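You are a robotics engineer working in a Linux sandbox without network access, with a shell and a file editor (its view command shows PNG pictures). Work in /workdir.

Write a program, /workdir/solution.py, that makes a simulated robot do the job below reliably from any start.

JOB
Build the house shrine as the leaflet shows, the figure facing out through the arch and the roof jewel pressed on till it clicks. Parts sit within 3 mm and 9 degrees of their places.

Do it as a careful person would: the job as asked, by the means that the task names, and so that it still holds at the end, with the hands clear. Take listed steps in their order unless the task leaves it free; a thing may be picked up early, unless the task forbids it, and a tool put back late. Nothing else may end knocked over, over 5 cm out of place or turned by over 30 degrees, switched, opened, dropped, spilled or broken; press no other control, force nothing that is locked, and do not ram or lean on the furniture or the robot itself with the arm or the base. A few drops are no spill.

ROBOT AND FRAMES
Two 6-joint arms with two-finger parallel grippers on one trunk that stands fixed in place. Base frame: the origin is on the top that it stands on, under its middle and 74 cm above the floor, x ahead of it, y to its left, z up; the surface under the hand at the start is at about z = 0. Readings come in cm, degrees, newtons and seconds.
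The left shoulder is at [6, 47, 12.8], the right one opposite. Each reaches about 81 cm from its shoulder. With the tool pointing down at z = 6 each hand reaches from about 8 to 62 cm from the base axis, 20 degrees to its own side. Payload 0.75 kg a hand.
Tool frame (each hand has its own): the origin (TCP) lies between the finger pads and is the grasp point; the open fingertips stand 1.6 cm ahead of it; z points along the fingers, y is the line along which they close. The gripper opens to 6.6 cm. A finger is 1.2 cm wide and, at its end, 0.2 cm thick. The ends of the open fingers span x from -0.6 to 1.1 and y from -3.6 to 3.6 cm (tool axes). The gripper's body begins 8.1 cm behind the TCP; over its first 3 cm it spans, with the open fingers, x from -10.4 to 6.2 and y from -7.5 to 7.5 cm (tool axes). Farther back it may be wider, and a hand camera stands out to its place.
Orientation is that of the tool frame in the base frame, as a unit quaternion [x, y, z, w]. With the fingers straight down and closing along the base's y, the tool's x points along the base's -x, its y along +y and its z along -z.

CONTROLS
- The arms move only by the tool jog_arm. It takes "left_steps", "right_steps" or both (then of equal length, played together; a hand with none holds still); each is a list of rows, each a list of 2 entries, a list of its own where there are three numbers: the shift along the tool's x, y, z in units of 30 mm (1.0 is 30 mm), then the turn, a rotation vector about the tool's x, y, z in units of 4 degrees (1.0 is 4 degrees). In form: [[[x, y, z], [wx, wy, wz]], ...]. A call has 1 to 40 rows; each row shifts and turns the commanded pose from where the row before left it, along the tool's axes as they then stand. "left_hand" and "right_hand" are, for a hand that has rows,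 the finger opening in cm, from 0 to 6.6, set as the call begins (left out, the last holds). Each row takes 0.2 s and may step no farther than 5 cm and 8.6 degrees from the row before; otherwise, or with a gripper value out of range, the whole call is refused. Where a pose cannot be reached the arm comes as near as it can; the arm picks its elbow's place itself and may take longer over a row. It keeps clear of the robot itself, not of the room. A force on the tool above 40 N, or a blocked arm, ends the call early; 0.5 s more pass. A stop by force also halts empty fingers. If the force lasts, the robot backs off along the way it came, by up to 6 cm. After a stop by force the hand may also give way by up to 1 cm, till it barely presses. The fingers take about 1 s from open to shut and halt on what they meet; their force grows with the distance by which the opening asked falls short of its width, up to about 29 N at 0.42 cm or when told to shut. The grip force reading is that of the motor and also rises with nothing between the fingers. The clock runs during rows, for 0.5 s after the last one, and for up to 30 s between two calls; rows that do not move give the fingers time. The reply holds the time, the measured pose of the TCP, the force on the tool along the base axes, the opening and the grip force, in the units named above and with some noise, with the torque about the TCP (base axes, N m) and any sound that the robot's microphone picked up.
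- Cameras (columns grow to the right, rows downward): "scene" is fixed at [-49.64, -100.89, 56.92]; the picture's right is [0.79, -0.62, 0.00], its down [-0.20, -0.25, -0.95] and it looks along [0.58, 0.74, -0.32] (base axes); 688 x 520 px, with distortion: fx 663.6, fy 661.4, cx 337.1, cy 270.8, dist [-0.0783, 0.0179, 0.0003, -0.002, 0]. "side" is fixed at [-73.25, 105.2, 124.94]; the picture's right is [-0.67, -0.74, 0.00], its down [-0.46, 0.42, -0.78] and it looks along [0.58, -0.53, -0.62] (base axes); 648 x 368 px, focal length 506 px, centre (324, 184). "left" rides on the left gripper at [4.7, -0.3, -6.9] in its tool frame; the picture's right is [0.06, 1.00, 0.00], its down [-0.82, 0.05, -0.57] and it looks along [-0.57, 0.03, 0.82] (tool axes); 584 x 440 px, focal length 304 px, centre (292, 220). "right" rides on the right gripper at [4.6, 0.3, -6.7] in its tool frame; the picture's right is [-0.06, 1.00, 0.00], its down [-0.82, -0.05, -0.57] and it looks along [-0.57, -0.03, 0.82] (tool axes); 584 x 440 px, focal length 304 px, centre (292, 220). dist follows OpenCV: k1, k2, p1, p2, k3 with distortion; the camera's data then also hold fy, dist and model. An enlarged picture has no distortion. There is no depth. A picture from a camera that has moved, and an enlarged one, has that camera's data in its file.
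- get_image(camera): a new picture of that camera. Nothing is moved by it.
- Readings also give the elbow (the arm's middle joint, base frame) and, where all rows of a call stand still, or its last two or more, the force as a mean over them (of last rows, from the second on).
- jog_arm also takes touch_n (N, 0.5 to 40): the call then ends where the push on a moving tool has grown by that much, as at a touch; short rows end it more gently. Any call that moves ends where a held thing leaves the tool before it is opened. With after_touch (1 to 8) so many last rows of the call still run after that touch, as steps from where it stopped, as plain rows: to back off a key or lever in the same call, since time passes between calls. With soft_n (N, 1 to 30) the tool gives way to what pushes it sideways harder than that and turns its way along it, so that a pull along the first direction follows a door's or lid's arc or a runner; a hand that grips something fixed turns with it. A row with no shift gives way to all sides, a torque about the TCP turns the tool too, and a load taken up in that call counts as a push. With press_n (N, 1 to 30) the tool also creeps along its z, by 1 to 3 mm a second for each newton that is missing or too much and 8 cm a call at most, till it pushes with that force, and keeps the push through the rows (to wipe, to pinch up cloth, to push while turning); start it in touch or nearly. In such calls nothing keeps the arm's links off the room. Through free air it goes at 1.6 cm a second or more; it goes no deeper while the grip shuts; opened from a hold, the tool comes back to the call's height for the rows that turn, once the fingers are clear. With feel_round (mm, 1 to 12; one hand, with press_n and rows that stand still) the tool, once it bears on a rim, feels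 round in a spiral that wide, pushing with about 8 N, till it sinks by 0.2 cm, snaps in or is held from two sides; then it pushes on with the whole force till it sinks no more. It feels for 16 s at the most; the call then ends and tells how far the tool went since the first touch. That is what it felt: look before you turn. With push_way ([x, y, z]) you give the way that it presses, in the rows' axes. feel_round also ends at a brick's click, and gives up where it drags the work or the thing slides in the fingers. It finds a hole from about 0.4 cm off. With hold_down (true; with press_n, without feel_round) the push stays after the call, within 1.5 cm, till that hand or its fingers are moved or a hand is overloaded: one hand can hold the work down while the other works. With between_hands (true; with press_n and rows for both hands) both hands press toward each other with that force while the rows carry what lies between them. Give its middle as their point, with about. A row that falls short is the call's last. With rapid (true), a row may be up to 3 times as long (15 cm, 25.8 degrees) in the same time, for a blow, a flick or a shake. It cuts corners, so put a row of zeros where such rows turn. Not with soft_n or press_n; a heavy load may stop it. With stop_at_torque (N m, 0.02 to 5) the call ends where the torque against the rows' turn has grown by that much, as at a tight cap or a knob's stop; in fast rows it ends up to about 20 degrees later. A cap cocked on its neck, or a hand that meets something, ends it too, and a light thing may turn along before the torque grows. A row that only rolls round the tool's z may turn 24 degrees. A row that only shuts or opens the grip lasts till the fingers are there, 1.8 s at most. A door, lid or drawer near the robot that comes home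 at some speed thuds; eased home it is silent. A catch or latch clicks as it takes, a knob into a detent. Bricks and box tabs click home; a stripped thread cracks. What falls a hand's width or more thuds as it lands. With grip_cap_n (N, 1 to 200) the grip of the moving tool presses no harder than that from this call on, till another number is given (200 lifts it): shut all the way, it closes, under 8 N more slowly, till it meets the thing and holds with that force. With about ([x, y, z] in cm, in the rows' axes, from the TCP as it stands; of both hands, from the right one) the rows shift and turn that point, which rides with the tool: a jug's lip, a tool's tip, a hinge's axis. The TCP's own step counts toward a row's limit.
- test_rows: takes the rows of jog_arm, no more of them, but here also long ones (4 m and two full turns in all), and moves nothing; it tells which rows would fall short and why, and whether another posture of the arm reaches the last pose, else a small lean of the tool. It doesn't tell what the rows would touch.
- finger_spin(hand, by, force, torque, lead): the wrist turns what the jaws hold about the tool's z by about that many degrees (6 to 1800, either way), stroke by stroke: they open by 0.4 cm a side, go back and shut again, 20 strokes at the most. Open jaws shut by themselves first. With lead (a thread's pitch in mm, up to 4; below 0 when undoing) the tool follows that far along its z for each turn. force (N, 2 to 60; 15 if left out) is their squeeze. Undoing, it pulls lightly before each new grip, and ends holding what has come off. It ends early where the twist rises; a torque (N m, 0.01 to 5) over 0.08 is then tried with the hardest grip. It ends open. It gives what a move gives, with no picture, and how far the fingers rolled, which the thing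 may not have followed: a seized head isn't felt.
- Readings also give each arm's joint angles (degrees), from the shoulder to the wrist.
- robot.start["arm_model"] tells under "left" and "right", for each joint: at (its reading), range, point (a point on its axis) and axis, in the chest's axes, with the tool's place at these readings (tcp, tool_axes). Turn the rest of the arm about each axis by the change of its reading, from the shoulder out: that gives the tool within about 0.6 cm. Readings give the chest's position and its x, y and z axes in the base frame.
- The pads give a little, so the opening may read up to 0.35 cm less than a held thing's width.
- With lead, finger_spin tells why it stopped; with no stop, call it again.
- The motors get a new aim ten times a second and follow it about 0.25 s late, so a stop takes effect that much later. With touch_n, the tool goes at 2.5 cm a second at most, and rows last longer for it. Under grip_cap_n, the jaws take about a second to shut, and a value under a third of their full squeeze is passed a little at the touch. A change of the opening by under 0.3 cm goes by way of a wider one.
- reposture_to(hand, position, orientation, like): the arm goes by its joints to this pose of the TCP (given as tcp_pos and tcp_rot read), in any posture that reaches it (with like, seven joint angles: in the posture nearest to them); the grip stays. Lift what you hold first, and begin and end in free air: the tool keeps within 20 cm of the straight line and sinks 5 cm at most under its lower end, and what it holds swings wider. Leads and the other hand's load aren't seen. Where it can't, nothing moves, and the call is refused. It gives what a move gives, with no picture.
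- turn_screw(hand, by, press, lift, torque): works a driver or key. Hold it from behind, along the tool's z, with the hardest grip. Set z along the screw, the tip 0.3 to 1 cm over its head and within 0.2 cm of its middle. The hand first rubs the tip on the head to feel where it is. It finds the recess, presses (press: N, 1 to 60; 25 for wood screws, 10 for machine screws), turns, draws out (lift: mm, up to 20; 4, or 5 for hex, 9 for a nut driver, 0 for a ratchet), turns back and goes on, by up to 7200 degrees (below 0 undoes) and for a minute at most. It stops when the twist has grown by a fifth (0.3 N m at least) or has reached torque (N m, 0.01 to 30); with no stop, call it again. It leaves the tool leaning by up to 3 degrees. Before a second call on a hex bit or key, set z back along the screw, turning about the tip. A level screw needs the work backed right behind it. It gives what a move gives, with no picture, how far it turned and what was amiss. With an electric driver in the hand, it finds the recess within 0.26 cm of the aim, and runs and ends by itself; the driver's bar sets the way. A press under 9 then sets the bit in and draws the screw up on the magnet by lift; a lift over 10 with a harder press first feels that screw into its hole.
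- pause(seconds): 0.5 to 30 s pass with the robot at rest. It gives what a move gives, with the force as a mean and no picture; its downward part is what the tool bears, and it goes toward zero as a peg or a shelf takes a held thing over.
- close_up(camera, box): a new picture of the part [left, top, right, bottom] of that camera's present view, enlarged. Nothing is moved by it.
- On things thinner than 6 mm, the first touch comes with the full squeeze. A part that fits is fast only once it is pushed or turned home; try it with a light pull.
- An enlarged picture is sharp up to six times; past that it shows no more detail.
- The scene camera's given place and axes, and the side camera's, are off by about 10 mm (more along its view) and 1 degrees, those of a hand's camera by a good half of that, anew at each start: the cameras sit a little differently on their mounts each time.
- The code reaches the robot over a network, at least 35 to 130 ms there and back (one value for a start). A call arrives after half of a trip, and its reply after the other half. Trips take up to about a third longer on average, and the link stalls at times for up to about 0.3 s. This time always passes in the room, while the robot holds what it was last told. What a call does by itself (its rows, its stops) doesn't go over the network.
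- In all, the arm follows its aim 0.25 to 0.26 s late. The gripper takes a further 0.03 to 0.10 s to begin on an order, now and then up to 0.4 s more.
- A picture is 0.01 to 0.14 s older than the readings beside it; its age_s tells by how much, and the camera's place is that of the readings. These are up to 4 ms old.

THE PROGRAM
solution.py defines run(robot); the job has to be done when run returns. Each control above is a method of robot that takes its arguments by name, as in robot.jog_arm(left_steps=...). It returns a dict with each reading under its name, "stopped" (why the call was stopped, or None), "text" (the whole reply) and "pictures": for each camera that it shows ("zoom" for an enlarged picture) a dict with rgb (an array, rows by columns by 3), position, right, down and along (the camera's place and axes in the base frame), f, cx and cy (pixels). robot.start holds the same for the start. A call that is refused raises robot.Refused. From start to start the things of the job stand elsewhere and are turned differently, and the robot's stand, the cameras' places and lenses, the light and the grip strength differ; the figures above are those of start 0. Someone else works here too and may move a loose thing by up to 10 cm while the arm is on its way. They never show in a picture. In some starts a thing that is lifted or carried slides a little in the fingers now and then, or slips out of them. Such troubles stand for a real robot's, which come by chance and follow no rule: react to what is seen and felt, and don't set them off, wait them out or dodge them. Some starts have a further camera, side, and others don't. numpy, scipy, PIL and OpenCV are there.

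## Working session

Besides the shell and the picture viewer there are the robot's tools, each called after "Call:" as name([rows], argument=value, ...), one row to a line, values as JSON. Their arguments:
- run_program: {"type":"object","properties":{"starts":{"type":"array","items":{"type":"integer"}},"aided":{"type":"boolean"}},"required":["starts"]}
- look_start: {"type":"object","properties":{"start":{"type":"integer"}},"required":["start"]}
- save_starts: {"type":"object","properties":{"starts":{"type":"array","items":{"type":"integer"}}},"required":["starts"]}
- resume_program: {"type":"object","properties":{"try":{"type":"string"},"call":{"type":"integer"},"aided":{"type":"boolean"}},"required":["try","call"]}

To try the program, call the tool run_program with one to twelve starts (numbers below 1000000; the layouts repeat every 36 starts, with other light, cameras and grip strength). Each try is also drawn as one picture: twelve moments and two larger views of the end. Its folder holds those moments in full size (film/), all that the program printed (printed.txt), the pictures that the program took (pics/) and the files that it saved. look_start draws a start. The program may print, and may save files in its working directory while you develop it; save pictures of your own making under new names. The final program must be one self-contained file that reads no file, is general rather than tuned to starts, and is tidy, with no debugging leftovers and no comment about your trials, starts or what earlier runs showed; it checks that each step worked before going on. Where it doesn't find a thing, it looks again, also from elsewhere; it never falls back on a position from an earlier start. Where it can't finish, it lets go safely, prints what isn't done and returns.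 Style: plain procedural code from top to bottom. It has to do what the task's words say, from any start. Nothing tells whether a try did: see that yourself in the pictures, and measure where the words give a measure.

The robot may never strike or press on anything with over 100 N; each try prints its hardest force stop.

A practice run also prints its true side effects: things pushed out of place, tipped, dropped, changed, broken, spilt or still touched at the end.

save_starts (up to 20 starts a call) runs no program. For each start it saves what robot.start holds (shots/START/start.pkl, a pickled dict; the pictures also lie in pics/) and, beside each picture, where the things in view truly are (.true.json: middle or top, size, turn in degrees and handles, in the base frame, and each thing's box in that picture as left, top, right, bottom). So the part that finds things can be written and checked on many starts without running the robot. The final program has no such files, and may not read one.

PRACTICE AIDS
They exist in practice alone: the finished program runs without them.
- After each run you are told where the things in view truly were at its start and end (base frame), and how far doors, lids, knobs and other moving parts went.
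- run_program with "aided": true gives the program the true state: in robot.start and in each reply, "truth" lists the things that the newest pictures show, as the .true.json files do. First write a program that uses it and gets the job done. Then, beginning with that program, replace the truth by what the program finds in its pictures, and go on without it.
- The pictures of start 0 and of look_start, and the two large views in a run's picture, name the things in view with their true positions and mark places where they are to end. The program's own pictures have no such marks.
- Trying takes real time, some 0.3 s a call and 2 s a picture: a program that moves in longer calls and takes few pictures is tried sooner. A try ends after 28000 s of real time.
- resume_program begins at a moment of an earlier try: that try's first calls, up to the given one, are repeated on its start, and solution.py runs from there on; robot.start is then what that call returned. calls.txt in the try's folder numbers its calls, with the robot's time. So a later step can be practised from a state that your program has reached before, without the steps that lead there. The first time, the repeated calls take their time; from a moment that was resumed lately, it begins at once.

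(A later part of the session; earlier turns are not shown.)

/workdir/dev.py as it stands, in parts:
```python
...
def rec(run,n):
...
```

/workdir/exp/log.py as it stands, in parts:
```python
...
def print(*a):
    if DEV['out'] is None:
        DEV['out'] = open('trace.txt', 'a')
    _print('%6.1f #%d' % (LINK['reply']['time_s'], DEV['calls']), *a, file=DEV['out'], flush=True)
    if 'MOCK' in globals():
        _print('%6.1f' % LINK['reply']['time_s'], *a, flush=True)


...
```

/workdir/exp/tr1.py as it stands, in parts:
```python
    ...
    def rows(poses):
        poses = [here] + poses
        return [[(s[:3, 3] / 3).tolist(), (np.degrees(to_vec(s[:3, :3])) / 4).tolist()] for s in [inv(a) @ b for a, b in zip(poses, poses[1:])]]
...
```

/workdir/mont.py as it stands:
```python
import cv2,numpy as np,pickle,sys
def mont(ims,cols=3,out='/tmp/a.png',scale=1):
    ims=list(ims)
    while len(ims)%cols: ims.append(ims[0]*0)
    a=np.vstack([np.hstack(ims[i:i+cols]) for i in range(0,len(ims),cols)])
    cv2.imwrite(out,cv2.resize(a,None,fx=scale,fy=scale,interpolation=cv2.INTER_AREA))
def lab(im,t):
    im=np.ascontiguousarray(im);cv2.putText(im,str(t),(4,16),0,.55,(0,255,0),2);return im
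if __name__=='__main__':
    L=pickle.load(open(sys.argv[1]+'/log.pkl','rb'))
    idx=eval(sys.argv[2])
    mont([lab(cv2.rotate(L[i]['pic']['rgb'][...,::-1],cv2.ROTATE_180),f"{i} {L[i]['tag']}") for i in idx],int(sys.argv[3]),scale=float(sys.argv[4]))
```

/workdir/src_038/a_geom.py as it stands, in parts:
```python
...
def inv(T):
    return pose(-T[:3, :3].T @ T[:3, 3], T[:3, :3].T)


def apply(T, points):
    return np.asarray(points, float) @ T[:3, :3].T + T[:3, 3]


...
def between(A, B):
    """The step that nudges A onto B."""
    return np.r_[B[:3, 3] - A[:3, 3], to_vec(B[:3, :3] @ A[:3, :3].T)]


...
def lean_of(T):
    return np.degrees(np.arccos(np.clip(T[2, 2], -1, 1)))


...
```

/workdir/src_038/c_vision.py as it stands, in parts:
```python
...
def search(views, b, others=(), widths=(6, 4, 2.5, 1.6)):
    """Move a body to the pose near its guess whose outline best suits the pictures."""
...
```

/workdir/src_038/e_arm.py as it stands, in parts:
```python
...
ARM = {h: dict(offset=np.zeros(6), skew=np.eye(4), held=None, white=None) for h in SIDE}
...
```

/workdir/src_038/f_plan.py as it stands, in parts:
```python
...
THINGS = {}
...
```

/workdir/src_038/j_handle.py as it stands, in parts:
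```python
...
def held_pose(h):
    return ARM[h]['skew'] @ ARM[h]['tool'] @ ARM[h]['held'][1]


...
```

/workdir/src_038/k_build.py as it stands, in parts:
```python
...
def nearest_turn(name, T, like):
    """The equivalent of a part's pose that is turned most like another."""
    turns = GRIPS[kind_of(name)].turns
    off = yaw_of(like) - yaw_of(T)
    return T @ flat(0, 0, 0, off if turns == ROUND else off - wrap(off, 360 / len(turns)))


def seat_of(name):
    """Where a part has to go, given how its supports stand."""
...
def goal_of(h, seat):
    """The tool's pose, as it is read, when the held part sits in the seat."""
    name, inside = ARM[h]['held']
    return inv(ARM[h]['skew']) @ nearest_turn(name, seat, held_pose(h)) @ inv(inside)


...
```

```bash
cd /workdir; sed -n '/gauge 61 /,/gauge 87 /p' runs/038_start5049/trace.txt | cut -c8-215 | sed -E 's/#[0-9]+ +//; s/ (OK|LOW) [0-9.]+ \[[^]]*\] moved \[[^]]*\]//; s/ sd \[[^]]*\]//; s/ +/ /g' | head -130
```

```text
gauge 61 plain ++ off [ 0.02 -0.15 13.5 -0.28 -1.31 0.12] [0. 0.01] [-0. 0.05]
poise 2 [ 0.1 -0.01 2.35 0.75 0.13 -0.09] q [ 54. 17. 59. 20. 83. -47.]
sink 13.00: 12.65 [ 0.05 -0.13 0.15 -0.07 0.07] fz 2.3
sink 13.00: 12.96 [ 0.08 0.09 0.38 0.17 -0.07] fz 2.9
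sink 13.00: 13.04 [-0.21 -0.14 0.24 0.59 0.23] fz 1.2
gauge 62 plain +++ off [-0.24 -0.32 13.12 -0.28 1.65 0.71] [-0.02 0.05] [0.03 0.06]
sink 12.70: 12.77 [-0.03 0.17 0.6 0.58 -0.24] fz 2.1
sink 11.90: 12.30 [-0.18 0.01 0.47 0.5 0.32] fz 2.0
gauge 63 plain ++ off [-0.07 -0.03 12.32 0.52 0.58 0.55] [-0.02 0.06] [0.02 0.04]
sink 12.10: 12.25 [-0.08 -0.13 0.28 0.34 0.41] fz 0.7
sink 11.88: 12.24 [-0.13 -0.09 0.38 0.43 0.49] fz 1.1
>> feed_panel False
>> insert False
gauge 64 plain ++ off [ 0.14 -0.09 13.87 0.85 -0.03 0.92] [-0.04 0.12] [0.02 0.05]
poise 3 [-0.01 0.05 2.42 0.78 0.57 0.05] q [ 55. 18. 59. 19. 83. -46.]
sink 13.00: 12.64 [-0.08 -0.01 0.31 0.18 0.07] fz 2.7
sink 13.00: 13.14 [-0.04 -0.1 0.26 0.28 0.14] fz 1.9
sink 13.00: 13.00 [ 0.12 0.05 0.27 0.18 -0.11] fz 0.7
gauge 65 plain ++ off [ 0.26 -0.03 12.97 0.3 0.18 -0.1 ] [-0.03 0.12] [0.03 0.06]
sink 12.70: 12.67 [ 0.02 -0.02 0.3 0.02 -0.09] fz 2.1
sink 11.90: 12.33 [-0.11 -0. 0.22 0.36 0.24] fz 1.4
gauge 66 plain ++ off [-0.02 -0.04 12.32 0.3 0.37 0.16] [-0.04 0.13] [0.02 0.06]
sink 12.10: 12.27 [-0.1 0.06 0.38 0.26 0.13] fz 0.9
sink 11.90: 12.06 [-0.1 0.02 0.28 0.21 0.1 ] fz 2.3
gauge 67 plain ++ off [-0.01 -0.1 12.06 0.31 0.23 0.22] [-0.04 0.12] [0.02 0.06]
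sink 11.84: 12.01 [-0.15 0.01 0.38 0.28 0.1 ] fz 3.5
sink 11.64: 12.02 [-0.39 -0.1 0.08 0.64 0.11] fz 6.6
>> feed_panel False
>> insert False
gauge 68 plain ++ off [-0.3 -0.19 13.31 0.17 0.06 -1.95] [-0.01 0.05] [0.03 0.05]
poise 3 [-0.01 -0.01 2.23 0.38 0.47 0.01] q [ 54. 18. 57. 21. 85. -47.]
sink 13.00: 12.76 [-0.05 -0.03 0.07 0.17 0.34] fz 2.2
sink 13.00: 13.27 [ 0.04 0.07 0.2 0.21 -0.26] fz 3.0
sink 13.00: 12.91 [-0.02 0.01 0.23 -0.11 -0.08] fz 2.0
gauge 69 plain +++ off [ 0.13 -0.16 12.88 0.21 -0.1 0.16] [-0.02 0.07] [0.03 0.05]
sink 12.70: 12.91 [-0.05 -0. 0.28 -0. 0.07] fz 1.3
sink 11.90: 12.03 [-0.15 0.04 0.04 0.1 0.2 ] fz 2.5
gauge 70 plain ++ off [-0.02 -0.04 12.05 -0.05 0.06 0.76] [-0.03 0.08] [0.02 0. ]
sink 11.84: 11.83 [-0.19 -0.03 -0.21 -0.08 0.3 ] fz 2.5
gauge 71 plain ++ off [-0.07 -0.05 11.79 -0.26 -0.02 0.45] [-0.07 0.01] [ 0.02 -0.02]
sink 11.57: 11.75 [-0.19 -0.03 -0.28 -0.04 0.23] fz 0.0
sink 11.38: 11.72 [-0.27 -0.09 -0.28 -0.04 0.24] fz 1.1
>> feed_panel False
>> insert False
gauge 72 plain ++ off [-0.15 -0.03 13.94 0.62 -0.08 1.64] [-0.04 0.11] [ 0.05 -0.01]
poise 2 [-0.04 0.13 2.47 0.88 0.73 -0.36] q [ 54. 18. 57. 20. 85. -45.]
sink 13.00: 13.11 [-0.24 0.04 0.68 0.49 0. ] fz 2.2
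sink 13.00: 13.39 [-0.06 -0.05 0.32 0.52 -0.1 ] fz 0.9
sink 13.00: 12.63 [0.03 0.01 0.14 0.37 0. ] fz 2.2
gauge 73 plain ++ off [ 0.14 -0.13 12.58 0.29 0.33 -0.01] [-0.04 0.1 ] [ 0.04 -0.02]
sink 12.70: 12.51 [0.14 0.01 0.37 0.06 0.03] fz 1.9
sink 11.90: 11.99 [-0.36 -0.04 0.06 0.86 0.29] fz 5.5
gauge 74 plain ++ off [-0.12 -0.21 11.98 -0.18 0.35 -0.21] [-0.14 0.02] [-0.07 -0.03]
sink 11.76: 11.97 [-0.22 -0.17 -0.25 0.26 0.36] fz 6.8
sink 11.60: 11.98 [-0.32 -0.09 -0.06 0.43 0.41] fz 9.4
>> feed_panel False
>> insert False
gauge 75 plain ++ off [-0.17 -0.34 14.08 -0.8 -0.14 0.25] [-0. 0.08] [0.04 0.02]
poise 3 [-0.01 0.04 2.11 0.49 0.69 0.31] q [ 54. 17. 59. 21. 83. -47.]
sink 13.00: 12.99 [-0.23 0. 0.32 0.62 -0.01] fz 2.2
sink 13.00: 12.90 [-0.01 -0.01 0.39 0.01 0.1 ] fz 1.6
sink 13.00: 12.89 [ 0.08 -0.06 0.07 0.19 0.18] fz 2.7
gauge 76 plain +++ off [ 0.2 -0.22 12.85 -0.12 0.27 0.16] [-0.02 0.09] [0.01 0.04]
sink 12.70: 12.74 [ 0. -0.05 0.26 0.19 0. ] fz -1.8
sink 11.90: 12.12 [-0.1 0.05 0.37 0.1 0.18] fz 1.1
gauge 77 plain ++ off [ 0. 0.01 12.17 0.68 -0.1 0.11] [-0.03 0.12] [0.02 0.05]
sink 11.94: 12.17 [-0.06 -0.12 0.22 -0.09 0.25] fz -1.6
sink 11.80: 12.16 [-0.03 -0.04 0.26 -0.16 0.07] fz 1.2
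>> feed_panel False
>> insert False
gauge 78 plain ++ off [-0.01 0.07 13.78 0.46 -0.46 -0.36] [-0.04 0.13] [0.03 0.07]
poise 3 [-0. -0.03 2.37 0.59 0.8 0.31] q [ 54. 17. 59. 22. 84. -47.]
sink 13.00: 13.26 [-0.17 0.06 0.63 0.72 0.19] fz 1.4
sink 13.00: 12.52 [ 0.03 -0.22 -0.01 -0.09 -0.16] fz 1.6
sink 13.00: 12.97 [0.03 0.04 0.55 0.22 0.03] fz 3.0
gauge 79 plain ++ off [ 0.14 -0.02 12.95 0.59 0.14 -0.09] [-0.04 0.12] [0.04 0.07]
sink 12.70: 12.78 [-0.19 0.03 0.37 0.57 -0.08] fz 1.8
sink 11.90: 11.91 [-0.28 -0.21 0.04 0.36 0.4 ] fz 4.4
gauge 80 plain ++ off [-0.26 -0.28 11.9 -0.09 1.41 0.12] [-0.36 0.09] [0.04 0.06]
>> feed_panel False
>> insert False
gauge 81 plain ++ off [-0.55 -0.29 14.42 -0. 1.99 0.66] [-0.02 0.13] [0.05 0.07]
poise 2 [-0.12 -0.08 2.07 0.36 0.51 0.16] q [ 55. 19. 57. 20. 85. -46.]
sink 13.00: 13.21 [-0.27 0.04 0.38 0.42 -0.06] fz 2.9
sink 13.00: 12.75 [-0.11 -0.14 -0.09 0.14 0.24] fz 0.9
sink 13.00: 12.78 [ 0.13 0.11 0.22 -0.07 0.23] fz 2.6
gauge 82 plain +++ off [ 0.22 -0.01 12.7 0.32 0. 0.18] [-0.04 0.12] [0.05 0.06]
sink 12.70: 12.45 [0.1 0.02 0.01 0.18 0.28] fz 2.4
sink 11.90: 12.07 [ 0.06 -0.1 -0.1 -0.06 0.23] fz 4.2
gauge 83 plain ++ off [ 0.11 -0.2 12.04 -0.04 0.21 0.19] [-0.1 0.09] [0.06 0.05]
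sink 11.84: 12.05 [-0.15 -0.17 -0.17 0.58 0.37] fz 5.5
sink 11.68: 12.05 [-0.3 -0.1 0.01 0.88 0.34] fz 10.9
>> feed_panel False
>> insert False
gauge 84 plain ++ off [-0.17 -0.22 13.92 -0.05 0.53 1.11] [-0.02 0.13] [0.03 0. ]
poise 2 [-0.02 -0.03 2.37 0.5 0.57 0.23] q [ 55. 19. 56. 20. 85. -45.]
sink 13.00: 13.20 [-0.14 0.08 0.42 0.43 -0.02] fz 2.2
sink 13.00: 12.76 [-0.04 0.07 0.16 0.17 0.04] fz 1.7
sink 13.00: 13.32 [-0.01 -0.01 0.26 0.1 0.06] fz 1.8
gauge 85 plain ++ off [ 0.08 -0.14 13.3 0.33 0.06 -0.04] [-0.02 0.14] [0.04 0.02]
sink 12.70: 12.24 [-0.05 -0.15 -0.28 0.01 -0.07] fz 2.4
sink 11.90: 12.06 [-0.01 -0.16 -0.27 -0.07 0.43] fz 1.6
gauge 86 plain ++ off [-0. -0.24 12.04 -0.22 -0.08 0.31] [-0.02 0.13] [0.06 0.02]
sink 11.82: 11.82 [-0.1 -0.18 -0.33 0.01 0.28] fz 3.3
gauge 87 plain ++ off [-0.33 -0.27 11.84 -0.29 3.11 0.19] [-0.74 0.09] [ 0.04 -0. ]
```

```bash
cd /workdir; sed -n '/===== lotus/,/===== figure/p' runs/038_start5041/trace.txt | cut -c8-215 | sed -E 's/#[0-9]+ +//; s/ moved \[[^]]*\]//; s/ sd \[[^]]*\]//; s/ +/ /g' | awk '/gauge|>>|poise|grasp/ || /sink -?0\.[0-7]/' | head -90
```

```text
poise 1 [-0.02 0.09 2.93 -1.97 -1.26 0.19] q [ 47. 42. 61. 9. 71. -44.]
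sink 0.60: 0.43 [ 0.05 -0.19 -1.19 -0.82 0.12] fz 0.8
sink -0.10: -0.31 [ 0.09 -0.16 -0.56 -0.54 0.18] fz -0.2
grasped lotus right gap 4.28 33.0 tilt 11
gauge 22 lotus ++ OK 0.89 [0.94 0.86] off [-0.12 -0.98 4.45 1.95 -0.21 0.63]
poise 1 [ 0.13 0.11 2.45 -1.26 -2.66 -0.1 ] q [ 71. 24. 88. -10. 65. 62.]
gauge 23 lotus +++ OK 0.93 [0.96 0.97 0.9 ] off [ 0.17 -0.15 1.62 -0.92 -1.59 1.94]
sink 0.55: 0.92 [-0.07 0.11 0.58 0.61 0.05] fz 9.3
sink 0.52: 0.91 [-0.08 0.14 0.88 1.26 0.16] fz 13.2
sink 0.36: 0.64 [-0.05 0.45 1.99 2.04 0.34] fz 12.5
sink 0.24: 0.53 [-0.07 0.47 1.9 2.3 0.15] fz 11.9
sink 0.13: 0.49 [-0.08 0.49 2.05 2.54 0.08] fz 11.2
sink -0.06: 0.48 [-0.09 0.5 2.22 3.09 0.16] fz 16.6
gauge 24 lotus ++ LOW 0.27 [0.27 0.27] off [-0.09 0.52 0.57 2.39 3.07 0.16]
>> insert False
gauge 25 lotus ++ LOW 0.34 [0.29 0.35] off [ 0.1 0.59 2.41 2.3 1.85 16.18]
gauge 26 lotus +++ OK 0.46 [0.27 0.43 0.55] off [ -0.05 0.46 2.58 -8.33 1.98 -14.41]
poise 2 [-0.04 0.03 2.52 -1.16 -3.91 -0.03] q [ 74. 20. 97. -20. 54. 58.]
gauge 27 lotus ++ LOW 0.44 [0.42 0.45] off [-0.09 -0.04 2.11 -0.83 -2.27 -7.98]
gauge 28 lotus +++ OK 0.48 [0.64 0.28 0.56] off [ 0.03 -0.24 1.96 -7.93 -3.85 0.97]
sink 0.55: 0.68 [-0.07 0.02 -0.08 -1.55 -0.51] fz 0.6
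sink 0.28: 0.44 [-0.07 0. 0.02 -0.66 -0.21] fz 4.9
sink 0.04: 0.41 [-0.12 0.04 0.48 0.16 0.3 ] fz 9.9
sink -0.14: 0.44 [-0.14 0.04 0.69 1.69 0.41] fz 14.1
gauge 29 lotus ++ OK 0.70 [0.68 0.71] off [-0.1 0.07 0.34 -4.4 0.63 0.6 ]
>> insert False
gauge 30 lotus ++ OK 0.92 [0.89 0.94] off [-0.02 0.06 2.54 -6.24 -1.23 0.72]
poise 2 [-0.02 0.01 2.47 0.43 -6.13 -0.64] q [ 80. 18. 105. -44. 48. 82.]
gauge 31 lotus +++ OK 0.88 [0.89 0.85 0.9 ] off [ 0.02 0.07 2.01 0.44 -3.67 -0.78]
sink 0.55: 0.63 [-0.03 0.01 0.21 0.27 -0.04] fz 0.5
sink 0.23: 0.42 [-0.05 0.06 -0.3 1.19 0.07] fz 5.8
sink 0.02: 0.46 [-0.05 0.05 -0.05 2.21 0.34] fz 8.0
sink -0.09: 0.46 [-0.15 0.12 -0.17 3.54 0.71] fz 11.7
gauge 32 lotus ++ OK 0.94 [0.95 0.93] off [-0.05 0.02 0.5 -0.29 3.66 0.66]
>> insert False
gauge 33 lotus ++ OK 0.91 [0.9 0.93] off [-0.03 -0.1 2.61 -0.56 3.73 1.58]
poise 2 [-0.12 -0.02 2.51 0.35 -5.88 -0.5 ] q [ 80. 18. 105. -43. 48. 82.]
gauge 34 lotus ++ OK 0.92 [0.92 0.93] off [-0.04 0.07 1.89 0.6 -3.28 -2.2 ]
sink 0.55: 0.71 [-0.07 0.02 0.01 -0.65 0.14] fz 3.5
sink 0.31: 0.39 [-0.03 -0.03 0.18 0.26 0.39] fz 3.7
sink -0.01: 0.40 [-0.07 0.02 0.26 1.6 0.4 ] fz 9.0
sink -0.15: 0.48 [-0.15 0.08 0.11 3.42 0.7 ] fz 12.7
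gauge 35 lotus ++ OK 0.93 [0.95 0.91] off [-0.02 0.01 0.48 -0.1 3.44 0.81]
>> insert False
gauge 36 lotus ++ OK 0.87 [0.87 0.88] off [-0.11 -0.11 2.9 -0.42 3.65 3.11]
poise 2 [-0.08 0.04 2.42 0.36 -6.21 -0.64] q [ 80. 18. 105. -43. 49. 83.]
gauge 37 lotus +++ OK 0.88 [0.89 0.85 0.91] off [ 0.19 -0.02 1.66 0.22 -3.8 0.04]
sink 0.55: 0.50 [-0. -0.03 0.05 0.51 0.05] fz 0.4
sink 0.10: 0.43 [-0.07 0.02 0.05 1.73 0.75] fz 5.4
sink -0.12: 0.49 [-0.06 0.05 -0.06 3.49 0.91] fz 11.9
gauge 38 lotus ++ OK 0.95 [0.97 0.93] off [-0.04 0.03 0.48 -0.32 3.58 0.94]
>> insert False
gauge 39 lotus ++ OK 0.93 [0.96 0.9 ] off [ 0.05 -0.06 2.83 -0.92 3.66 0.79]
poise 2 [-0.16 0.06 2.44 0.54 -6.08 -0.55] q [ 80. 18. 105. -44. 49. 83.]
gauge 40 lotus ++ OK 0.88 [0.87 0.89] off [-0.06 -0.11 1.95 0.43 -4.02 0.01]
sink 0.55: 0.68 [-0.05 0.05 0.13 0.03 0.05] fz 4.4
sink 0.28: 0.43 [-0.03 -0.05 -0.12 0.87 0.14] fz 3.9
sink 0.03: 0.45 [-0.06 -0.04 0.11 1.95 0.54] fz 7.8
sink -0.10: 0.50 [-0.07 0.02 -0.1 3.82 0.74] fz 13.1
gauge 41 lotus ++ OK 0.92 [0.93 0.91] off [-0.03 -0.01 0.5 -0.21 3.79 0.77]
>> insert False
gauge 42 lotus ++ OK 0.90 [0.89 0.91] off [-0.13 0.04 2.87 -0.53 4.13 0.51]
poise 2 [ 0. 0.16 2.49 0.45 -6.16 -0.67] q [ 80. 18. 105. -44. 49. 83.]
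gauge 43 lotus +++ OK 0.87 [0.88 0.83 0.89] off [ 0.18 -0.12 1.73 0.5 -3.83 0.07]
sink 0.55: 0.63 [-0.01 0.04 -0.14 0.76 -0.09] fz -0.4
sink 0.23: 0.42 [-0.09 0.08 -0.14 1.8 0.44] fz 5.7
sink 0.02: 0.45 [-0.12 0.1 -0.01 2.66 0.76] fz 8.9
sink -0.10: 0.48 [-0.13 0.12 -0.1 3.85 0.84] fz 12.0
gauge 44 lotus ++ OK 0.92 [0.94 0.91] off [-0.03 0.03 0.49 -0.22 3.87 0.81]
>> insert False
gauge 45 lotus ++ OK 0.90 [0.92 0.89] off [-0.09 -0.02 2.92 -1.2 4.34 -2.79]
poise 2 [-0.07 0.03 2.51 0.3 -6.31 -0.75] q [ 79. 17. 106. -43. 47. 80.]
gauge 46 lotus ++ OK 0.91 [0.89 0.93] off [ 0.04 0.03 1.94 0.44 -3.56 2.54]
sink 0.55: 0.53 [ 0.01 -0.06 -0.23 2.26 0.39] fz -0.5
sink 0.13: 0.46 [-0.06 0.07 -0.34 3.48 0.73] fz 3.9
sink -0.09: 0.51 [-0.12 0.1 -0.44 5.24 0.9 ] fz 8.6
gauge 47 lotus ++ OK 0.93 [0.95 0.92] off [-0.03 0.04 0.55 -0.64 5.19 0.88]
>> insert False
gauge 48 lotus ++ OK 0.89 [0.92 0.87] off [-0.08 -0.02 3. -0.95 5.45 -2.06]
poise 2 [-0.05 0. 2.42 0.45 -6.31 -0.7 ] q [ 79. 17. 106. -44. 47. 81.]
gauge 49 lotus +++ OK 0.89 [0.9 0.84 0.92] off [ 0.13 -0.12 1.78 0.33 -3.95 0.81]
sink 0.55: 0.71 [-0.06 0.04 0.02 1.66 0.18] fz 5.0
sink 0.31: 0.45 [-0.05 0.05 -0.14 2.6 0.3 ] fz 4.8
sink 0.05: 0.50 [-0.14 0.11 -0.15 3.93 0.67] fz 8.1
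sink -0.05: 0.53 [-0.21 0.14 -0.38 5.61 1.05] fz 12.6
gauge 50 lotus ++ OK 0.92 [0.95 0.9 ] off [-0.02 0.02 0.56 -0.54 5.58 0.87]
>> insert False
gauge 51 lotus ++ OK 0.87 [0.87 0.88] off [ 0.01 -0.02 2.81 -0.75 5.83 1.96]
poise 2 [-0.13 -0.01 2.57 0.39 -5.86 -0.42] q [ 80. 18. 104. -43. 48. 82.]
gauge 52 lotus ++ OK 0.89 [0.89 0.89] off [ 0.03 -0.06 1.59 0.93 -2.37 0.18]
```

```bash
cd /workdir; sed -n '/^def state_of/,$p' dev.py | head -60; sed -n '/gauge 64 /,/gauge 66 /p' runs/038_start5049/trace.txt | cut -c1-220; cat src/c_vision.py | sed -n '/^def spread/,$p'
```

```text
def state_of(run,tag):
    S=pickle.load(open(f'/workdir/runs/{run}/state_{tag}.pkl','rb'))
    for h in SIDE: ARM[h].update(S['ARM'][h]); SHOULDER[h][:]=S['SHOULDER'][h]
    for k in ('THINGS','STORED','ROOM','SEEN','LOST'): globals()[k].clear(); globals()[k].update(S[k])
    return S
 952.4 #593   gauge 64 plain ++ OK 0.79 [0.82 0.73] moved [ 0.    0.12  0.1   0.46 -0.27 -0.11] off [ 0.14 -0.09 13.87  0.85 -0.03  0.92] sd [0.42 0.46 0.62] [-0.04  0.12] [0.02 0.05]
 956.7 #596   poise 3 [-0.01  0.05  2.42  0.78  0.57  0.05] q [ 55.  18.  59.  19.  83. -46.]
 958.5 #597     sink 13.00: 12.64 [-0.08 -0.01  0.31  0.18  0.07] fz 2.7
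 960.3 #598     sink 13.00: 13.14 [-0.04 -0.1   0.26  0.28  0.14] fz 1.9
 962.1 #599     sink 13.00: 13.00 [ 0.12  0.05  0.27  0.18 -0.11] fz 0.7
 962.1 #601   gauge 65 plain ++ OK 0.77 [0.8  0.72] moved [ 0.04  0.   -0.03  0.04 -0.01 -0.01] off [ 0.26 -0.03 12.97  0.3   0.18 -0.1 ] sd [0.36 0.34 0.47] [-0.03  0.12] [0.03 0.06]
 964.6 #602     sink 12.70: 12.67 [ 0.02 -0.02  0.3   0.02 -0.09] fz 2.1
 967.4 #603     sink 11.90: 12.33 [-0.11 -0.    0.22  0.36  0.24] fz 1.4
 967.4 #605   gauge 66 plain ++ OK 0.78 [0.79 0.75] moved [-0.01  0.04 -0.01  0.08  0.01 -0.16] off [-0.02 -0.04 12.32  0.3   0.37  0.16] sd [0.31 0.31 0.39] [-0.04  0.13] [0.02 0.06]
def spread(shift, turn, axes=np.eye(3), lever=(0, 0, 0)):
    """The covariance of a pose known to so many cm and degrees."""
    A = levered(lever, axes)
    return A @ np.diag(np.r_[np.broadcast_to(shift, 3), np.radians(np.broadcast_to(turn, 3))] ** 2) @ A.T


def body(model, T, doubt):
    """A model to be fitted, with the guess at its pose and that guess's covariance."""
    return dict(model=model, T=T, guess=T, doubt=doubt, held=False, share=0.0)


def placed(b, view):
    """A body's pose when the picture was taken: a held one has drifted with its hand since."""
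    return view['drift'] @ b['T'] if b['held'] else b['T']


def move_view(view, M):
    view['T'], view['hand'] = M @ view['T'], [(model, M @ T) for model, T in view['hand']]


def loose_cameras(views, point):
    """Bodies by which several views may give a little about a point."""
    return [body(None, pose(point), spread(0.15, 0.35)) for _ in views if len(views) > 1]


def fit(views, bodies, others=(), cameras=(), reaches=(6, 4, 3, 2.5)):
    """Refine the bodies' poses, and those of the cameras if given, on the edges of the views. A held body comes first, and
    rides with the last camera. Each body is told the share of its edges that was found. Gives the covariance of all poses."""
    everything = bodies + list(cameras)
    links = np.eye(6 * len(everything))
    if bodies[0]['held']:
        links[:6, -6:] = -levered((cameras[-1]['T'] - bodies[0]['T'])[:3, 3])
    prior = links.T @ block_diag(*[np.linalg.inv(b['doubt']) for b in everything]) @ links
    for reach in reaches:
        found = []
        for (i, b), (j, view) in product(enumerate(bodies), enumerate(views)):
            rest = [(c['model'], c['T']) for c in bodies if c is not b]
            marks = outline(view, b['model'], placed(b, view), rest + list(others) + view['hand'])
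            if len(marks['t']) > 5 and (i == 0 or view['anchored']):
                found.append((i, j, marks) + match(view, marks, placed(b, view), reach))
        for _ in range(4):
            H, g = prior.copy(), prior @ np.concatenate([between(b['T'], b['guess']) for b in everything])
            tally = np.zeros((len(bodies), len(views), 2))
            for i, j, marks, target, weight in found:
                T = placed(bodies[i], views[j])
                points = apply(T, marks['points'])
                miss = np.sum((target - project(views[j], points)) * marks['across'], axis=1)
                J = np.zeros((len(miss), len(everything), 6))
                J[:, i] = pixel_rates(views[j], points, marks['across'], T[:3, 3])
                J[:, i, 3:] -= np.outer(marks['round'] * (J[:, i, 3:] @ T[:3, 2]), T[:3, 2])
                if cameras:
                    J[:, len(bodies) + j] = -pixel_rates(views[j], points, marks['across'], cameras[j]['T'][:3, 3])
                J, w = J.reshape(len(miss), -1), weight / (1 + (miss / (0.3 * reach)) ** 2) ** 2 / (1.0 + 0.02 * len(miss))
                H, g = H + J.T @ (J * w[:, None]), g + J.T @ (w * miss)
                tally[i, j] = np.sum(weight * (np.abs(miss) < 1.5)), len(miss)
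            for n, (b, step) in enumerate(zip(everything, np.linalg.solve(H, g).reshape(-1, 6))):
                b['T'], before = nudge(b['T'], step), b['T']
                if n >= len(bodies):
                    move_view(views[n - len(bodies)], b['T'] @ inv(before))
    for b, counts in zip(bodies, tally):
        b['share'], b['counts'] = counts[:, 0].sum() / max(counts[:, 1].sum(), 10), counts
    return np.linalg.inv(H)


def ramp(x, low, high):
    return np.clip((x - low) / (high - low), 0, 1)


def sharp_tints(view):
    r, g, b = cv2.split(cv2.GaussianBlur(view['img'].astype(np.float32), (0, 0), 0.7) / view['white'])
    warm, sunny = (r - g) / (r + g + 0.25), (g - b) / (g + b + 0.25)
    lit = ramp(r, 0.36, 0.5)
    red = ramp(warm, 0.08, 0.16) * ramp(warm - 0.8 * sunny, -0.02, 0.04) * lit
    yellow = ramp(sunny, 0.05, 0.11) * (lit - red)
    dark = ramp(-(r + g + b) / 3, -0.66, -0.46) * (1 - red - yellow)
    return cv2.merge([red, yellow, dark, ramp(b, 0.9, 1.6)])


def tints(view, blur):
    """How reddish, yellowish, dark and bright each pixel is."""
    return cached(view, ('tints', blur), lambda: cv2.GaussianBlur(cached(view, 'tints', lambda: sharp_tints(view)), (0, 0), blur))


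def agreement(view, marks, T, steps, width):
    """For each step of the pose, how well the tints on both sides of the outline suit the model, and how marked an edge lies between them."""
    use = slice(None, None, 1 + len(marks['t']) // 160)
    arms, kinds, step = marks['points'][use] @ T[:3, :3].T, marks['kinds'][use], marks['step'][use]
    if len(arms) < 4:
        return np.zeros((2, len(steps)))
    turns = Rotation.from_rotvec(steps[:, 3:]).as_matrix()
    at = np.float32(project(view, arms @ turns.transpose(0, 2, 1) + (T[:3, 3] + steps[:, :3])[:, None]))
    across, blur = np.float32(marks['across'][use] * width), round(width * 0.5, 1)
    inside = np.all((at > 0) & (at < view['img'].shape[1::-1]), axis=2)
    wanted = np.diff(np.eye(4)[kinds] * (1, 1, 1, 0), axis=1)[:, 0]
    size = np.abs(wanted).sum(1, keepdims=True)
    change = sample(tints(view, blur), at + across) - sample(tints(view, blur), at - across)
    suits = np.sum(inside * np.einsum('hnk,nk->hn', change, np.float32(wanted / np.maximum(size, 1))), axis=1) / max(np.sum(size > 0), 1)
    ahead, behind = (sample(layer(view, blur), at + across * side) for side in (0.7, -0.7))
    raw = edge_likeness((ahead - behind) / ((ahead + behind)[..., :1] / 2 + 25), step)
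    return np.array([suits, np.mean(inside * raw / (raw + 0.2), axis=1)])


def search(views, b, others=(), widths=(6, 4, 2.5, 1.6)):
    """Move a body to the pose near its guess whose outline best suits the pictures."""
    dice = np.random.default_rng(0)
    root, prior = np.linalg.cholesky(b['doubt']).T, np.linalg.inv(b['doubt'])
    steps = np.r_[np.zeros((1, 6)), dice.normal(size=(1500, 6)) @ root * dice.uniform(0.5, 1.4, (1500, 1))]
    for n, width in enumerate(widths):
        T, here = b['T'], between(b['guess'], b['T'])
        suits, edges = np.mean([agreement(v, outline(v, b['model'], T, list(others) + v['hand']), T, steps - here, width) for v in views], axis=0)
        order = np.argsort(0.004 * np.sum(steps @ prior * steps, axis=1) - 0.6 * suits - edges)[:20]
        b['T'], b['suits'], elite = nudge(b['guess'], steps[order[0]]), suits[order[0]], steps[order]
        steps = np.r_[elite, np.repeat(elite, 30, axis=0) + dice.normal(size=(600, 6)) @ root * 0.35 * 0.55 ** n]


def locate(views, model, guess, doubt, others=()):
    """Search for a model near a guess, then fit it. Gives the body."""
    b = dict(body(model, guess, doubt), views=[dict(view) for view in views])
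    search(views, b, others)
    fit(b['views'], [b], others, loose_cameras(views, b['T'][:3, 3]))
    return b


def likeness(view, model, T, others):
    """How well a posed model explains the edges and the tints of a picture."""
    scene, size = list(others) + view['hand'], np.array(view['img'].shape[1::-1])
    marks = outline(view, model, T, scene, 3)
    if len(marks['t']) < 6:
        return 0.0
    at = project(view, apply(T, marks['points']))
    edges = edge_strength(view, marks, at, 1.5)[1].max(1)
    pixels = np.stack(np.meshgrid(*np.linspace(*np.clip([at.min(0) - 6, at.max(0) + 6], 1, size - 1), 32).T), -1)
    _, owner, stuff, _ = cast(view, pixels.reshape(-1, 2), [(model, T)] + scene)
    wrong = np.abs(sample(tints(view, 1.0), pixels).reshape(-1, 4) - np.eye(4)[KINDS[stuff]]) @ (2, 4, 0, 0)
    return np.mean(edges / (edges + 0.03)) - np.mean(wrong * (owner == 0))


def recognise(views, model, guess, doubt, yaws, others=()):
    """Locate a model at each of several turns about its own axis; gives the likeliest body."""
    first = locate(views, model, guess, doubt, others)
    if len(yaws) == 1:
        return first
    lean = 0.3 if lean_of(guess) < 8 else 2.0
    doubt = spread(np.minimum(np.sqrt(np.diag(doubt)[:3]), 0.25), 0) + spread(0, (lean, lean, 5), first['T'][:3, :3])
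    found = [locate(views, model, first['T'] @ flat(0, 0, 0, yaw), doubt, others) for yaw in yaws]
    best = max(found, key=lambda b: sum(likeness(view, model, b['T'], others) for view in b['views']))
    best['guess'] = best['T']
    fit(best['views'], [best], others, loose_cameras(views, best['T'][:3, 3]), (4, 4, 3, 2.5))
    return best
```

```bash
cd /workdir; grep -n -A14 "^def rec\|^def regauge" dev.py | head -50; cat > t.py <<'E'
from dev import *
R=rec('038_start5049',65)
h='right';arm=ARM[h];name='plain'
B=inv(THINGS['base']);seat=seat_of(name)
print('base',THINGS['base'][:3,3],lean_of(THINGS['base']))
print('held-seat',between(B@seat,B@nearest_turn(name,held_pose(h),seat)))
print('guess-seat',between(B@seat,B@nearest_turn(name,R['guess'],seat)))
goal=goal_of(h,seat);p=arm['stance']['point'];print('point',p,arm['held'][1][:3,3])
print('miss',(apply(arm['tool'],p)-apply(goal,p))@THINGS['base'][:3,:3])
print('skew',between(np.eye(4),arm['skew'])*[1,1,1,57.3,57.3,57.3], 'seat tilt',lean_of(seat))
E
python t.py
```

```text
118:def rect(v,T,w,z0,z1,k=80,axis=None,off=0,step=.5):
119-    e=apply(inv(T),v['T'][:3,3]);n=unit(e*(1,1,0)) if axis is None else np.array(axis,float)*np.sign(np.dot(axis,e));u=np.cross((0,0,1),n)
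120-    X,Z=np.meshgrid(np.arange(-w,w,1/k)+.5/k,np.arange(z1,z0,-1/k)-.5/k)
121-    im=sample(v['img'][...,::-1].copy(),project(v,apply(T,X[...,None]*u+Z[...,None]*np.array([0,0,1])+n*off)))
122-    im=np.uint8(255*(im/255.)**.75);g=im.copy()
123-    for x in np.arange(-np.floor(w),w,step): cv2.line(g,(int((x+w)*k),0),(int((x+w)*k),im.shape[0]),(0,255,0) if abs(x-round(x))<.01 else (255,200,0))
124-    for z in np.arange(np.ceil(z0),z1,step):
125-        cv2.line(g,(0,int((z1-z)*k)),(im.shape[1],int((z1-z)*k)),(0,255,0) if abs(z-round(z))<.01 else (255,200,0))
126-    im=cv2.addWeighted(im,.65,g,.35,0)
127-    for z in np.arange(np.ceil(z0),z1): cv2.putText(im,'%d'%z,(2,int((z1-z)*k)-2),0,.45,(255,255,255))
128-    cv2.putText(im,'el%d'%np.degrees(np.arcsin(unit(e-(0,0,(z0+z1)/2))[2])),(im.shape[1]-60,14),0,.5,(0,0,255),2)
129-    return im
130-def row(ims,out='/tmp/a.png',width=1900):
131-    rows,cur=[],[]
132-    for im in ims:
--
142:def rec(run,n):
143-    "load a recorded gauge/sight: restores the state, returns the record with usable views"
144-    R=pickle.load(open(glob.glob(f'/workdir/runs/{run}/rec/{n:03d}_*')[0],'rb'));S=pickle.loads(R['state'])
145-    for h in SIDE: ARM[h].update(S['ARM'][h]); SHOULDER[h][:]=S['SHOULDER'][h]
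146-    for k in ('THINGS','STORED','ROOM'): globals()[k].clear(); globals()[k].update(S[k])
147-    for v in R['views']:
148-        v['img']=cv2.imdecode(v['img'],1);v['layers']={}
149-        if 'hands' in v: v['hand']=[(fingers(g),T) for g,T in zip((v['gap'],ARM[other(v['arm'])]['gap']),v['hands'])]
150-        else: v['hand']=[(fingers(v['gap']),forward(v['arm'],v['read']+ARM[v['arm']]['offset']))]
151-    return R
152:def regauge(run,n,k=1,marks=True):
153-    "replay a record; gives the record, the pose and pictures with the fitted outlines"
154-    R=rec(run,n);ims=[];name=R['name'];M=SHAPES[kind_of(name)]
155-    if R['kind']!='gauge':
156-        o=owner_of(name);T=R['T'] if R['T'] is not None else R['guess']
157-        return R,T,[draw(v,whole(o),T,k=k) for v in R['views']]
158-    T=gauge(name,R['views'],R['guess'],R['doubt'],R['held'],R['least'],R['yaws'])
159-    for v in R['views']:
160-        sh=(whole('base',[name]),THINGS['base']);P=R['guess'] if T is None else T;P=v['drift']@P if R['held'] else P
161-        if not marks: ims.append(cv2.resize(v['img'][...,::-1],None,fx=k,fy=k,interpolation=cv2.INTER_CUBIC));continue
162-        im=draw(v,*sh,[(M,P)],col=(255,255,0),k=k);ims.append(draw(v,M,P,[sh],im=im,k=k))
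163-    return R,T,ims
164-def state_of(run,tag):
165-    S=pickle.load(open(f'/workdir/runs/{run}/state_{tag}.pkl','rb'))
166-    for h in SIDE: ARM[h].update(S['ARM'][h]); SHOULDER[h][:]=S['SHOULDER'][h]
base [22.7 -3.   0. ] 0.0
held-seat [ 0.22 -0.03 12.99  0.    0.   -0.  ]
guess-seat [ 0.22 -0.03 12.99  0.    0.   -0.  ]
point [ 5.41  0.14 11.45] [ 5.41  0.14 11.45]
miss [ 0.12  0.05 13.  ]
skew [ 0.38 -0.07  0.16  0.5  -0.24  0.1 ] seat tilt 0.0
```

```bash
cd /workdir; cat > t.py <<'E'
import glob,re,numpy as np
np.set_printoptions(precision=1,suppress=True,linewidth=200)
free=[];rows=[];ab=[]
for f in glob.glob('runs/03[478]_*/trace.txt'):
    L=open(f).read().split('\n');seq=[]
    for l in L:
        m=re.search(r'sink (-?[\d.]+): (-?[\d.]+) \[.*\] fz (-?[\d.]+)',l)
        if m: seq.append(tuple(map(float,m.groups())))
        elif 'grasped' in l:
            if len(seq)>=3: free+= [s[2]-seq[1][2] for s in seq[2:]]; ab+=[s[2] for s in seq]
            seq=[]
        elif 'poise' in l: seq=[]
        elif 'feed_panel' in l:
            rows.append((l.split()[-1],f[5:18],seq))
print(np.percentile(free,[1,5,25,50,75,95,99]),np.percentile(ab,[1,5,25,50,75,95,99]))
print(sum(r[0]=='True' for r in rows),len(rows))
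for ok,f,seq in rows:
    if ok=='False': print(f,'idle',seq[3][2],[(a,b,c) for a,b,c in seq[4:]])
print()
mx=[max(c-seq[3][2] for a,b,c in seq[4:] if b>11.0) for ok,f,seq in rows if ok=='True' and any(b>11 for a,b,c in seq[4:])]
print(np.sort(mx))
E
python t.py
```

```text
[-1.8 -1.1 -0.4  0.   0.6  2.5  8.2] [-0.5 -0.1  0.6  1.   1.5  2.2  7. ]
62 76
034_start2031 idle 2.5 [(11.9, 11.97, 6.3)]
038_start5049 idle 2.3 [(11.9, 11.49, 2.3)]
038_start5049 idle 1.4 [(11.9, 11.97, 7.7), (11.73, 11.96, 4.7), (11.59, 11.96, 5.8)]
038_start5049 idle 2.1 [(11.9, 12.3, 2.0), (12.1, 12.25, 0.7), (11.88, 12.24, 1.1)]
038_start5049 idle 2.1 [(11.9, 12.33, 1.4), (12.1, 12.27, 0.9), (11.9, 12.06, 2.3), (11.84, 12.01, 3.5), (11.64, 12.02, 6.6)]
038_start5049 idle 1.3 [(11.9, 12.03, 2.5), (11.84, 11.83, 2.5), (11.57, 11.75, 0.0), (11.38, 11.72, 1.1)]
038_start5049 idle 1.9 [(11.9, 11.99, 5.5), (11.76, 11.97, 6.8), (11.6, 11.98, 9.4)]
038_start5049 idle -1.8 [(11.9, 12.12, 1.1), (11.94, 12.17, -1.6), (11.8, 12.16, 1.2)]
038_start5049 idle 1.8 [(11.9, 11.91, 4.4)]
038_start5049 idle 2.4 [(11.9, 12.07, 4.2), (11.84, 12.05, 5.5), (11.68, 12.05, 10.9)]
038_start5049 idle 2.4 [(11.9, 12.06, 1.6), (11.82, 11.82, 3.3)]
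034_start2046 idle 0.7 [(11.9, 12.5, 1.7), (12.25, 12.56, 2.2), (12.19, 12.36, 2.7), (12.13, 12.37, -3.2), (12.0, 12.21, 1.8), (11.97, 12.14, 1.6), (11.77, 11.91, 2.1), (11.69, 11.84, 2.1), (11.47, 11.55, 2.0), (11.2, 11.28, -3.2), (10.93, 11.34, 1.0), (10.84, 11.32, 1.3)]
034_start2035 idle 2.5 [(11.9, 11.65, 1.7), (11.32, 11.31, 1.5), (10.96, 11.2, 2.3), (10.87, 10.99, 1.3), (9.69, 9.07, 2.5)]
038_start5041 idle 2.0 [(11.9, 12.07, 2.1), (11.89, 12.12, 3.2), (11.75, 12.1, 7.9)]

[-2.5 -0.8 -0.7 -0.6 -0.5 -0.5 -0.5 -0.5 -0.4 -0.4 -0.3 -0.3 -0.3 -0.2 -0.2 -0.2 -0.2 -0.1  0.   0.1  0.1  0.1  0.1  0.1  0.2  0.2  0.4  0.4  0.4  0.4  0.5  0.5  0.5  0.5  0.6  0.7  0.8  0.8  0.8
  0.8  0.9  1.   1.   1.   1.   1.   1.1  1.1  1.1  1.2  1.2  1.3  1.3  1.3  1.3  1.3  1.5  1.8  1.9  2.   3.2  3.8]
```

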